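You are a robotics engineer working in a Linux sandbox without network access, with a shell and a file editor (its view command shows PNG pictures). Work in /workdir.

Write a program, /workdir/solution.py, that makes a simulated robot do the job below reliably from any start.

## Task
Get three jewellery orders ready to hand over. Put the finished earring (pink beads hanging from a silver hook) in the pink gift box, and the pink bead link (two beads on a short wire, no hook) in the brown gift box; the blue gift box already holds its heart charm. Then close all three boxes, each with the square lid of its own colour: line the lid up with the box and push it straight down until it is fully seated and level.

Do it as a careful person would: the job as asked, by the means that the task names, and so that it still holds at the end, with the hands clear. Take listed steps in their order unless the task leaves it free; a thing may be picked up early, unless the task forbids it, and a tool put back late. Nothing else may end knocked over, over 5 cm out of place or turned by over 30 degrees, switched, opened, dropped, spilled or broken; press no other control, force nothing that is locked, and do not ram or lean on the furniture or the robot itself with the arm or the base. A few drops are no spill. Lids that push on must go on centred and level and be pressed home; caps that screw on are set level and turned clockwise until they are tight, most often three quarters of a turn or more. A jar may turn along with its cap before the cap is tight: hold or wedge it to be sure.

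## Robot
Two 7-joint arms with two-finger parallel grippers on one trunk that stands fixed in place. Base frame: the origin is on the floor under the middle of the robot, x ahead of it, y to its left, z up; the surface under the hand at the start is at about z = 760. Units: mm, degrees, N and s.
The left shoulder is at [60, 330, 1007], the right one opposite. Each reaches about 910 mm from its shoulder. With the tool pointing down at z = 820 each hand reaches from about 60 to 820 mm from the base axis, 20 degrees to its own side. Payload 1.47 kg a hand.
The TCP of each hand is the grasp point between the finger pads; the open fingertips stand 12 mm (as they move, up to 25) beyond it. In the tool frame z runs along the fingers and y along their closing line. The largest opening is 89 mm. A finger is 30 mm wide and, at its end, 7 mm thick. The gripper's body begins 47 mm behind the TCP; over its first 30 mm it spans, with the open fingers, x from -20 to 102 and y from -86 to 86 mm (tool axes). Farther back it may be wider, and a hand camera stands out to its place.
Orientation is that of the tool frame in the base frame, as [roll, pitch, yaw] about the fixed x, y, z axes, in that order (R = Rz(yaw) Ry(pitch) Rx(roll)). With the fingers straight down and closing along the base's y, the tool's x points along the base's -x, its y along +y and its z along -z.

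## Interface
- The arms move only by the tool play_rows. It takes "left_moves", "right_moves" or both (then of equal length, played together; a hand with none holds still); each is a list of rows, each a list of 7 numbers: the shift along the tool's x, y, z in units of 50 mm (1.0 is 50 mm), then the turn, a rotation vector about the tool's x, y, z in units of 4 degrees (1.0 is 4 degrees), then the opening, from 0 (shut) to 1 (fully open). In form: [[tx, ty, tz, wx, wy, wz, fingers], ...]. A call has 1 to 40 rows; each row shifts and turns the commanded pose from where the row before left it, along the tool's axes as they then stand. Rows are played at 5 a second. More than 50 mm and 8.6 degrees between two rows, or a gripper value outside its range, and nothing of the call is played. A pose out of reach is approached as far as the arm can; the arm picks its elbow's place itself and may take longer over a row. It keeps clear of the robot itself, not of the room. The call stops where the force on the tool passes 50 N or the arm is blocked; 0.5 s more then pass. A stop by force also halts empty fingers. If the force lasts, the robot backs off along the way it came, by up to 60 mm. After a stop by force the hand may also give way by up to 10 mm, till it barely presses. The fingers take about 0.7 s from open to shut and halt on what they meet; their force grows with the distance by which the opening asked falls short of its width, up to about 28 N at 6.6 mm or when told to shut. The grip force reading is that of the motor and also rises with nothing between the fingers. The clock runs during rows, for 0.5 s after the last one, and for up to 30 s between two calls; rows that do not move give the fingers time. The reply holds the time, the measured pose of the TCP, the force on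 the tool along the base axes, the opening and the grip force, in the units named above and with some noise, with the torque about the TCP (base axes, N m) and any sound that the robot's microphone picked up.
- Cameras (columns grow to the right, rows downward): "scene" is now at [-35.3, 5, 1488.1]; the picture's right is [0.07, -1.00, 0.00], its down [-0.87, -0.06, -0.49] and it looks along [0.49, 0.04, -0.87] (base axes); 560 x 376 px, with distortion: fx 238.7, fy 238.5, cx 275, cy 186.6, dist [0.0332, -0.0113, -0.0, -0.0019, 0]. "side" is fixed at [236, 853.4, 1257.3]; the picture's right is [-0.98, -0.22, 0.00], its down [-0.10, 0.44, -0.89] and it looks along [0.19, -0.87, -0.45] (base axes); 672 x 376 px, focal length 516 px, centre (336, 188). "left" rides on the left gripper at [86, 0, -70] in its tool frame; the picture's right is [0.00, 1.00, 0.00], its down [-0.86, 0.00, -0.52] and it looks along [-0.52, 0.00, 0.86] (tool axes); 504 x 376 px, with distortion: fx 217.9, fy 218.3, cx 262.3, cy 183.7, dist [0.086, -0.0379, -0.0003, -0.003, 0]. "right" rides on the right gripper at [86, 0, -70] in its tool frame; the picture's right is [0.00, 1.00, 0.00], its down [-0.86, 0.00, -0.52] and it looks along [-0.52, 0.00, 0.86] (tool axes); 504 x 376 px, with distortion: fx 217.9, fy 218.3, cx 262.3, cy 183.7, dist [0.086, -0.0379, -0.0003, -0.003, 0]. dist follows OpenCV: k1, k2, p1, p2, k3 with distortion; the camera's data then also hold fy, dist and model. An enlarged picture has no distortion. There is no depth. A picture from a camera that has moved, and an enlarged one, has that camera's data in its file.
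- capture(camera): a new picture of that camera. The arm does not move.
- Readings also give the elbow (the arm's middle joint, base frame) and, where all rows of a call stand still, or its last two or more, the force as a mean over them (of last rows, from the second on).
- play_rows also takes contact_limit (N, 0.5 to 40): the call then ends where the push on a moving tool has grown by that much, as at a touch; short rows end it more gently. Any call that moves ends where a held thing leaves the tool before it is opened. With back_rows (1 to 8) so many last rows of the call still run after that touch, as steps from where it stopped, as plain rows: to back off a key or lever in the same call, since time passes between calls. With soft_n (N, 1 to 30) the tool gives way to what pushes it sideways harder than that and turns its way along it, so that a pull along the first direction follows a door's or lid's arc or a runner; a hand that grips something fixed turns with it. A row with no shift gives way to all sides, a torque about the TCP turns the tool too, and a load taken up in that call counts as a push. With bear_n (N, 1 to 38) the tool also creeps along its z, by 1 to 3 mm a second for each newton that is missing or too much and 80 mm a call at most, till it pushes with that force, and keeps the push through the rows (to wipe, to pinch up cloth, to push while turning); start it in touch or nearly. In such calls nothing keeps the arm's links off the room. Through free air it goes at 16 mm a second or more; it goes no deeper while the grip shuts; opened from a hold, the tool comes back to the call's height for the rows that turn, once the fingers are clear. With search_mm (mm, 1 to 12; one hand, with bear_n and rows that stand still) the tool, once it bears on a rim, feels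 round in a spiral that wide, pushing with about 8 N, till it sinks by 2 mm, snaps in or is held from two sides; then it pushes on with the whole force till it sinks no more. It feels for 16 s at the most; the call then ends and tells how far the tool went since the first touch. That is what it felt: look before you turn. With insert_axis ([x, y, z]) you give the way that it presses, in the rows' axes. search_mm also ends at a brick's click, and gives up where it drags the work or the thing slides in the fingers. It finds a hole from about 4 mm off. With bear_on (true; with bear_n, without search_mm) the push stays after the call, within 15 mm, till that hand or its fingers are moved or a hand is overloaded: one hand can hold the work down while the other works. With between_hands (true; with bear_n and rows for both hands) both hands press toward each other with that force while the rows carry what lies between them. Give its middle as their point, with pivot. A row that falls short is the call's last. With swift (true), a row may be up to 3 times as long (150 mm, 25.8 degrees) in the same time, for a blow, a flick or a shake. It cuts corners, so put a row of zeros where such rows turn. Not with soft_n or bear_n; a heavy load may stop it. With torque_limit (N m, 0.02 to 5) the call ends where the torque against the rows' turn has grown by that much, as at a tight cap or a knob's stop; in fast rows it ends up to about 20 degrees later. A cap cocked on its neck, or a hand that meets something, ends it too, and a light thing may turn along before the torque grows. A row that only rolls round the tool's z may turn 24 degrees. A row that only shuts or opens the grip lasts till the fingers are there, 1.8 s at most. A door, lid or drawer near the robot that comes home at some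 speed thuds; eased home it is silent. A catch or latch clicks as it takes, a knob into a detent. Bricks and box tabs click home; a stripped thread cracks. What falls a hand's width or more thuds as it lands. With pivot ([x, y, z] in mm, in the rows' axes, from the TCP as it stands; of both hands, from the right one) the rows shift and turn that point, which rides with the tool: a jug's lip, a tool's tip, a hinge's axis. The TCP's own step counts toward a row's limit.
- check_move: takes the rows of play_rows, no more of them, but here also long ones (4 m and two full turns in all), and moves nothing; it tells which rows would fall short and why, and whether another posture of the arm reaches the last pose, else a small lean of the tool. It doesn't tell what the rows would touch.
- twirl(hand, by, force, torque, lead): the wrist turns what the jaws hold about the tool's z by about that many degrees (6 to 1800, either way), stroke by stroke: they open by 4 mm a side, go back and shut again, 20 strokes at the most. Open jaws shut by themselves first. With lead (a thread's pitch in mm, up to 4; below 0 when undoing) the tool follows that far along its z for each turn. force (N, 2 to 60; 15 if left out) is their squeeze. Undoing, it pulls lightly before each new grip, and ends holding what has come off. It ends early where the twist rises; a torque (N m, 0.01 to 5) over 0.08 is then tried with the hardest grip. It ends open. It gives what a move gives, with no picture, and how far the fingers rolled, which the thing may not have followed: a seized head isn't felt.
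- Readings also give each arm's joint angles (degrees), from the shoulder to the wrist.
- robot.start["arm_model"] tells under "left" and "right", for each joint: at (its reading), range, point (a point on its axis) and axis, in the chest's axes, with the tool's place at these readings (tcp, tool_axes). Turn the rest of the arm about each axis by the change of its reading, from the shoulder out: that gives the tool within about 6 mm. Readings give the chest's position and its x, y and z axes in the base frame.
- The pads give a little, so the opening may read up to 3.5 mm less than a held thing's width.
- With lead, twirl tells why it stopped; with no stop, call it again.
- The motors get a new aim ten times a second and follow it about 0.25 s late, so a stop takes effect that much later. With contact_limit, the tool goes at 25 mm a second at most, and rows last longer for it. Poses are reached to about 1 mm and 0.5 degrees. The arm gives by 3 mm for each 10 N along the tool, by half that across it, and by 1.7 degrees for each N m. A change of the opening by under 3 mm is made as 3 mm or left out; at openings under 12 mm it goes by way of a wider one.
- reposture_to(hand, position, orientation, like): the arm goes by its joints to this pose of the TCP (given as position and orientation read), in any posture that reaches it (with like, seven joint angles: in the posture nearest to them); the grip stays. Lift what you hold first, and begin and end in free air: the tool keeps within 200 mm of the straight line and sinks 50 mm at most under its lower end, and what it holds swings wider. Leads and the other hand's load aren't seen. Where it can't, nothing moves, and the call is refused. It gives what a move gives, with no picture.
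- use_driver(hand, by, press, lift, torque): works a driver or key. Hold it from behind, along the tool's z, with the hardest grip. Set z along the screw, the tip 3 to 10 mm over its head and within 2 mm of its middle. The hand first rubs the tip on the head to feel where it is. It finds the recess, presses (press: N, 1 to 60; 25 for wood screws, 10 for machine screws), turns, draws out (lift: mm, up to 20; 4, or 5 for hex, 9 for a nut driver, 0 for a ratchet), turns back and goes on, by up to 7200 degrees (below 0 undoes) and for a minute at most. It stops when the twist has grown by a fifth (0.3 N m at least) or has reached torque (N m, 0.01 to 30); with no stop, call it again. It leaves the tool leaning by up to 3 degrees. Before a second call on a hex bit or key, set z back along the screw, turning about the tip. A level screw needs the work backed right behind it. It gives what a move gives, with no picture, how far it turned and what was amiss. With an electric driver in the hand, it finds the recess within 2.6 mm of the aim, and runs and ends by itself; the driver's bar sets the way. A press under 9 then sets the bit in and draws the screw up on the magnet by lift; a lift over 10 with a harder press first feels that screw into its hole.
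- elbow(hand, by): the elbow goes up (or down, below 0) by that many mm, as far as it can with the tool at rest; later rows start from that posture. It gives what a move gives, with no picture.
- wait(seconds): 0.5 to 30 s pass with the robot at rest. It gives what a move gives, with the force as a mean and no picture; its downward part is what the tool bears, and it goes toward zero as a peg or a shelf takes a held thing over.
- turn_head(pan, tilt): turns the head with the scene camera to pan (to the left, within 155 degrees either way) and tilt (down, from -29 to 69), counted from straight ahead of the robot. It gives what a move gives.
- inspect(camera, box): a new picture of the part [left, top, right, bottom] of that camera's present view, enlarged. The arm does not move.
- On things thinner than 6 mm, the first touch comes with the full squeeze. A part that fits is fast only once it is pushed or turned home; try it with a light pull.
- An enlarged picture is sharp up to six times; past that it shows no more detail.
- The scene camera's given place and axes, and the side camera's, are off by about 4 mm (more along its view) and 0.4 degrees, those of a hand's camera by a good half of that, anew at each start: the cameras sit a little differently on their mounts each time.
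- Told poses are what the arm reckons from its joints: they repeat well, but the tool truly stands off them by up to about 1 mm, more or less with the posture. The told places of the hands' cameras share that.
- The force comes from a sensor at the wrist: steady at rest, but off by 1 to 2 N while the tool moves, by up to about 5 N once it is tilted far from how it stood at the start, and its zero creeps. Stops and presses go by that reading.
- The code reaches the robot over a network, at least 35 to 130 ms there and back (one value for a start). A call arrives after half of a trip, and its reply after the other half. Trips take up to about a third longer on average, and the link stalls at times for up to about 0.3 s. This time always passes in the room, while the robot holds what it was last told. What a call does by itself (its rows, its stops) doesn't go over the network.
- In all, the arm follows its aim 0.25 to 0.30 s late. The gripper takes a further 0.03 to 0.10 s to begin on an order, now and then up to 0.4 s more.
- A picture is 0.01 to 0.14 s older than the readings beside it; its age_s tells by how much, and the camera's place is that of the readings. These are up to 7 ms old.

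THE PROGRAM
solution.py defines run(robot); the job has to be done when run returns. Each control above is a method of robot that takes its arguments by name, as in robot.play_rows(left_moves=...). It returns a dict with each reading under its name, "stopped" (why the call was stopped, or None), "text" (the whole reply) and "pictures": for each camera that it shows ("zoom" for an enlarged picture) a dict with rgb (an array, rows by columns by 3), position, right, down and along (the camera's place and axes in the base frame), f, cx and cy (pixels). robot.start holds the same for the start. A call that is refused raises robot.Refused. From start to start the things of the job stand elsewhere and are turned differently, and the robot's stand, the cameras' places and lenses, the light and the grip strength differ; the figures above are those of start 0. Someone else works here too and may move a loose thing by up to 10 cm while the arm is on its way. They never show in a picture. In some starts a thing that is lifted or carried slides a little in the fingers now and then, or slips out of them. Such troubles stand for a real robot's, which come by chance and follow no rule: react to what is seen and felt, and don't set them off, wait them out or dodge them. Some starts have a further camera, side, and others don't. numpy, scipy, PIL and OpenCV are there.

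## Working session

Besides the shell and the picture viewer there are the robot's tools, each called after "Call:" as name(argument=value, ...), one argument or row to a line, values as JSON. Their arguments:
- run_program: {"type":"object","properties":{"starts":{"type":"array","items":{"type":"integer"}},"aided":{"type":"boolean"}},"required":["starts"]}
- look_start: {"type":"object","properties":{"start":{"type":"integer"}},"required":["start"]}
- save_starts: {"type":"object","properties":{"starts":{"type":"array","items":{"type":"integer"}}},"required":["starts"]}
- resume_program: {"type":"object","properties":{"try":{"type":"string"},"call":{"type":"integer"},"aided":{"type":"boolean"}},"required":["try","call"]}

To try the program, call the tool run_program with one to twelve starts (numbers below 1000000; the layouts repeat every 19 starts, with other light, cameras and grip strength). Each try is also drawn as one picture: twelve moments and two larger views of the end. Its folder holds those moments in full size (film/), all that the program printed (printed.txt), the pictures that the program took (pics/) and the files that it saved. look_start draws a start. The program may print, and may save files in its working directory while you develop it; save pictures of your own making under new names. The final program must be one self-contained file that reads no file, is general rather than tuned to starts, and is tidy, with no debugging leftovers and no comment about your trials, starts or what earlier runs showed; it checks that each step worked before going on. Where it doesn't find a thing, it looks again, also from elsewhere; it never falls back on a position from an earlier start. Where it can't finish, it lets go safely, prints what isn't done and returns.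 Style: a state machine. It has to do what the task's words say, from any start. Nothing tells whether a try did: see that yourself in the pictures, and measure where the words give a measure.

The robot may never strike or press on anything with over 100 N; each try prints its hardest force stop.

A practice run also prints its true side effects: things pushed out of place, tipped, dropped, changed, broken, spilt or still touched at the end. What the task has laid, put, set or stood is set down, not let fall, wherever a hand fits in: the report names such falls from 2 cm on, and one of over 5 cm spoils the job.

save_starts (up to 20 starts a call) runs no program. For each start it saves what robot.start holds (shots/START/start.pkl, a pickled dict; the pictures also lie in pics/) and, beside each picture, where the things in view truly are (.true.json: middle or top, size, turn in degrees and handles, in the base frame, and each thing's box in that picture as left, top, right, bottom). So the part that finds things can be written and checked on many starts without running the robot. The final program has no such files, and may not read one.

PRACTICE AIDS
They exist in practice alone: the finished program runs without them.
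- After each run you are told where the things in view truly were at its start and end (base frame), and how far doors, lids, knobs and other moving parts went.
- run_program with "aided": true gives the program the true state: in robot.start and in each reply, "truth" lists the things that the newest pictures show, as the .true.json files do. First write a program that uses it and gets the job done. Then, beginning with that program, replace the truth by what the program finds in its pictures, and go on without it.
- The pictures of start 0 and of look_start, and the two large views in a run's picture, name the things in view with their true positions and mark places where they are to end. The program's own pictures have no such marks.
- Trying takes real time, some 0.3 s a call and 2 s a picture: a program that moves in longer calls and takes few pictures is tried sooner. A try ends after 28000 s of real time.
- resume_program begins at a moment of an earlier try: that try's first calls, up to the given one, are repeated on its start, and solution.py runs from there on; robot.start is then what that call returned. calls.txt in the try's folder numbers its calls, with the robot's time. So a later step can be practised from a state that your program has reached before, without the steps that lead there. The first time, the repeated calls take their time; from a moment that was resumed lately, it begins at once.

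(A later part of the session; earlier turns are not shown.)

```bash
cd /workdir && python3 -c "
from PIL import Image, ImageDraw
names=['017','030','032','042','044','051','052','055','065','067','075','077']
W=380;H=300
m=Image.new('RGB',(W*4,H*3))
for i,n in enumerate(names):
    im=Image.open(f'runs/063_start234/pics/{n}_zoom.png').convert('RGB'); im.thumbnail((W,H))
    ImageDraw.Draw(im).text((4,4),n,fill=(255,255,0))
    m.paste(im,((i%4)*W,(i//4)*H))
m.save('/tmp/m234.png')
"
```

```text
(no output)
```

View /tmp/m234.png

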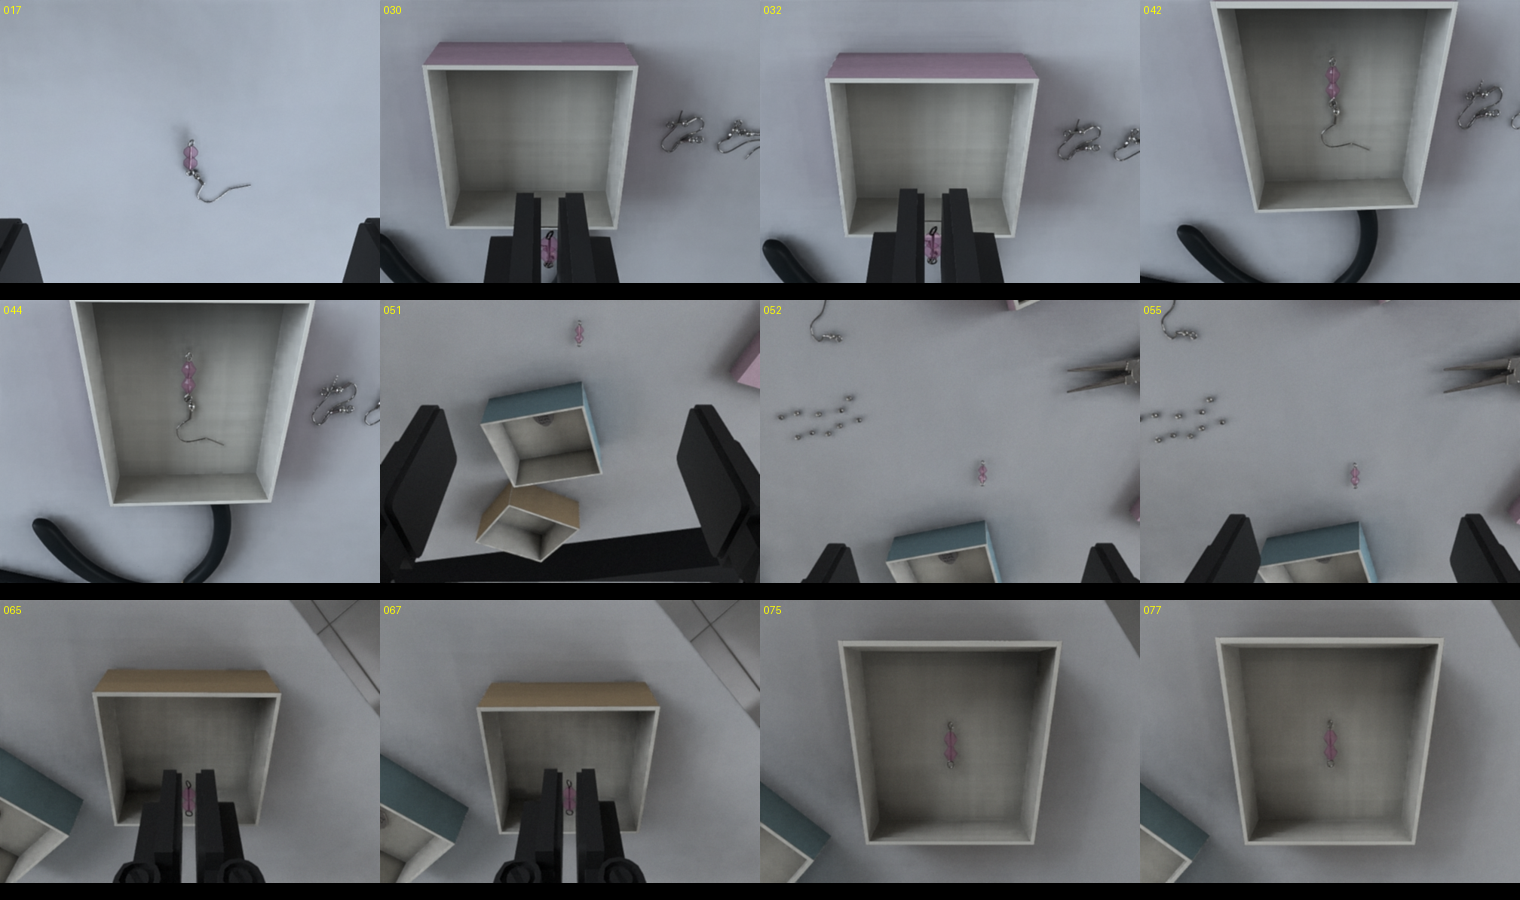

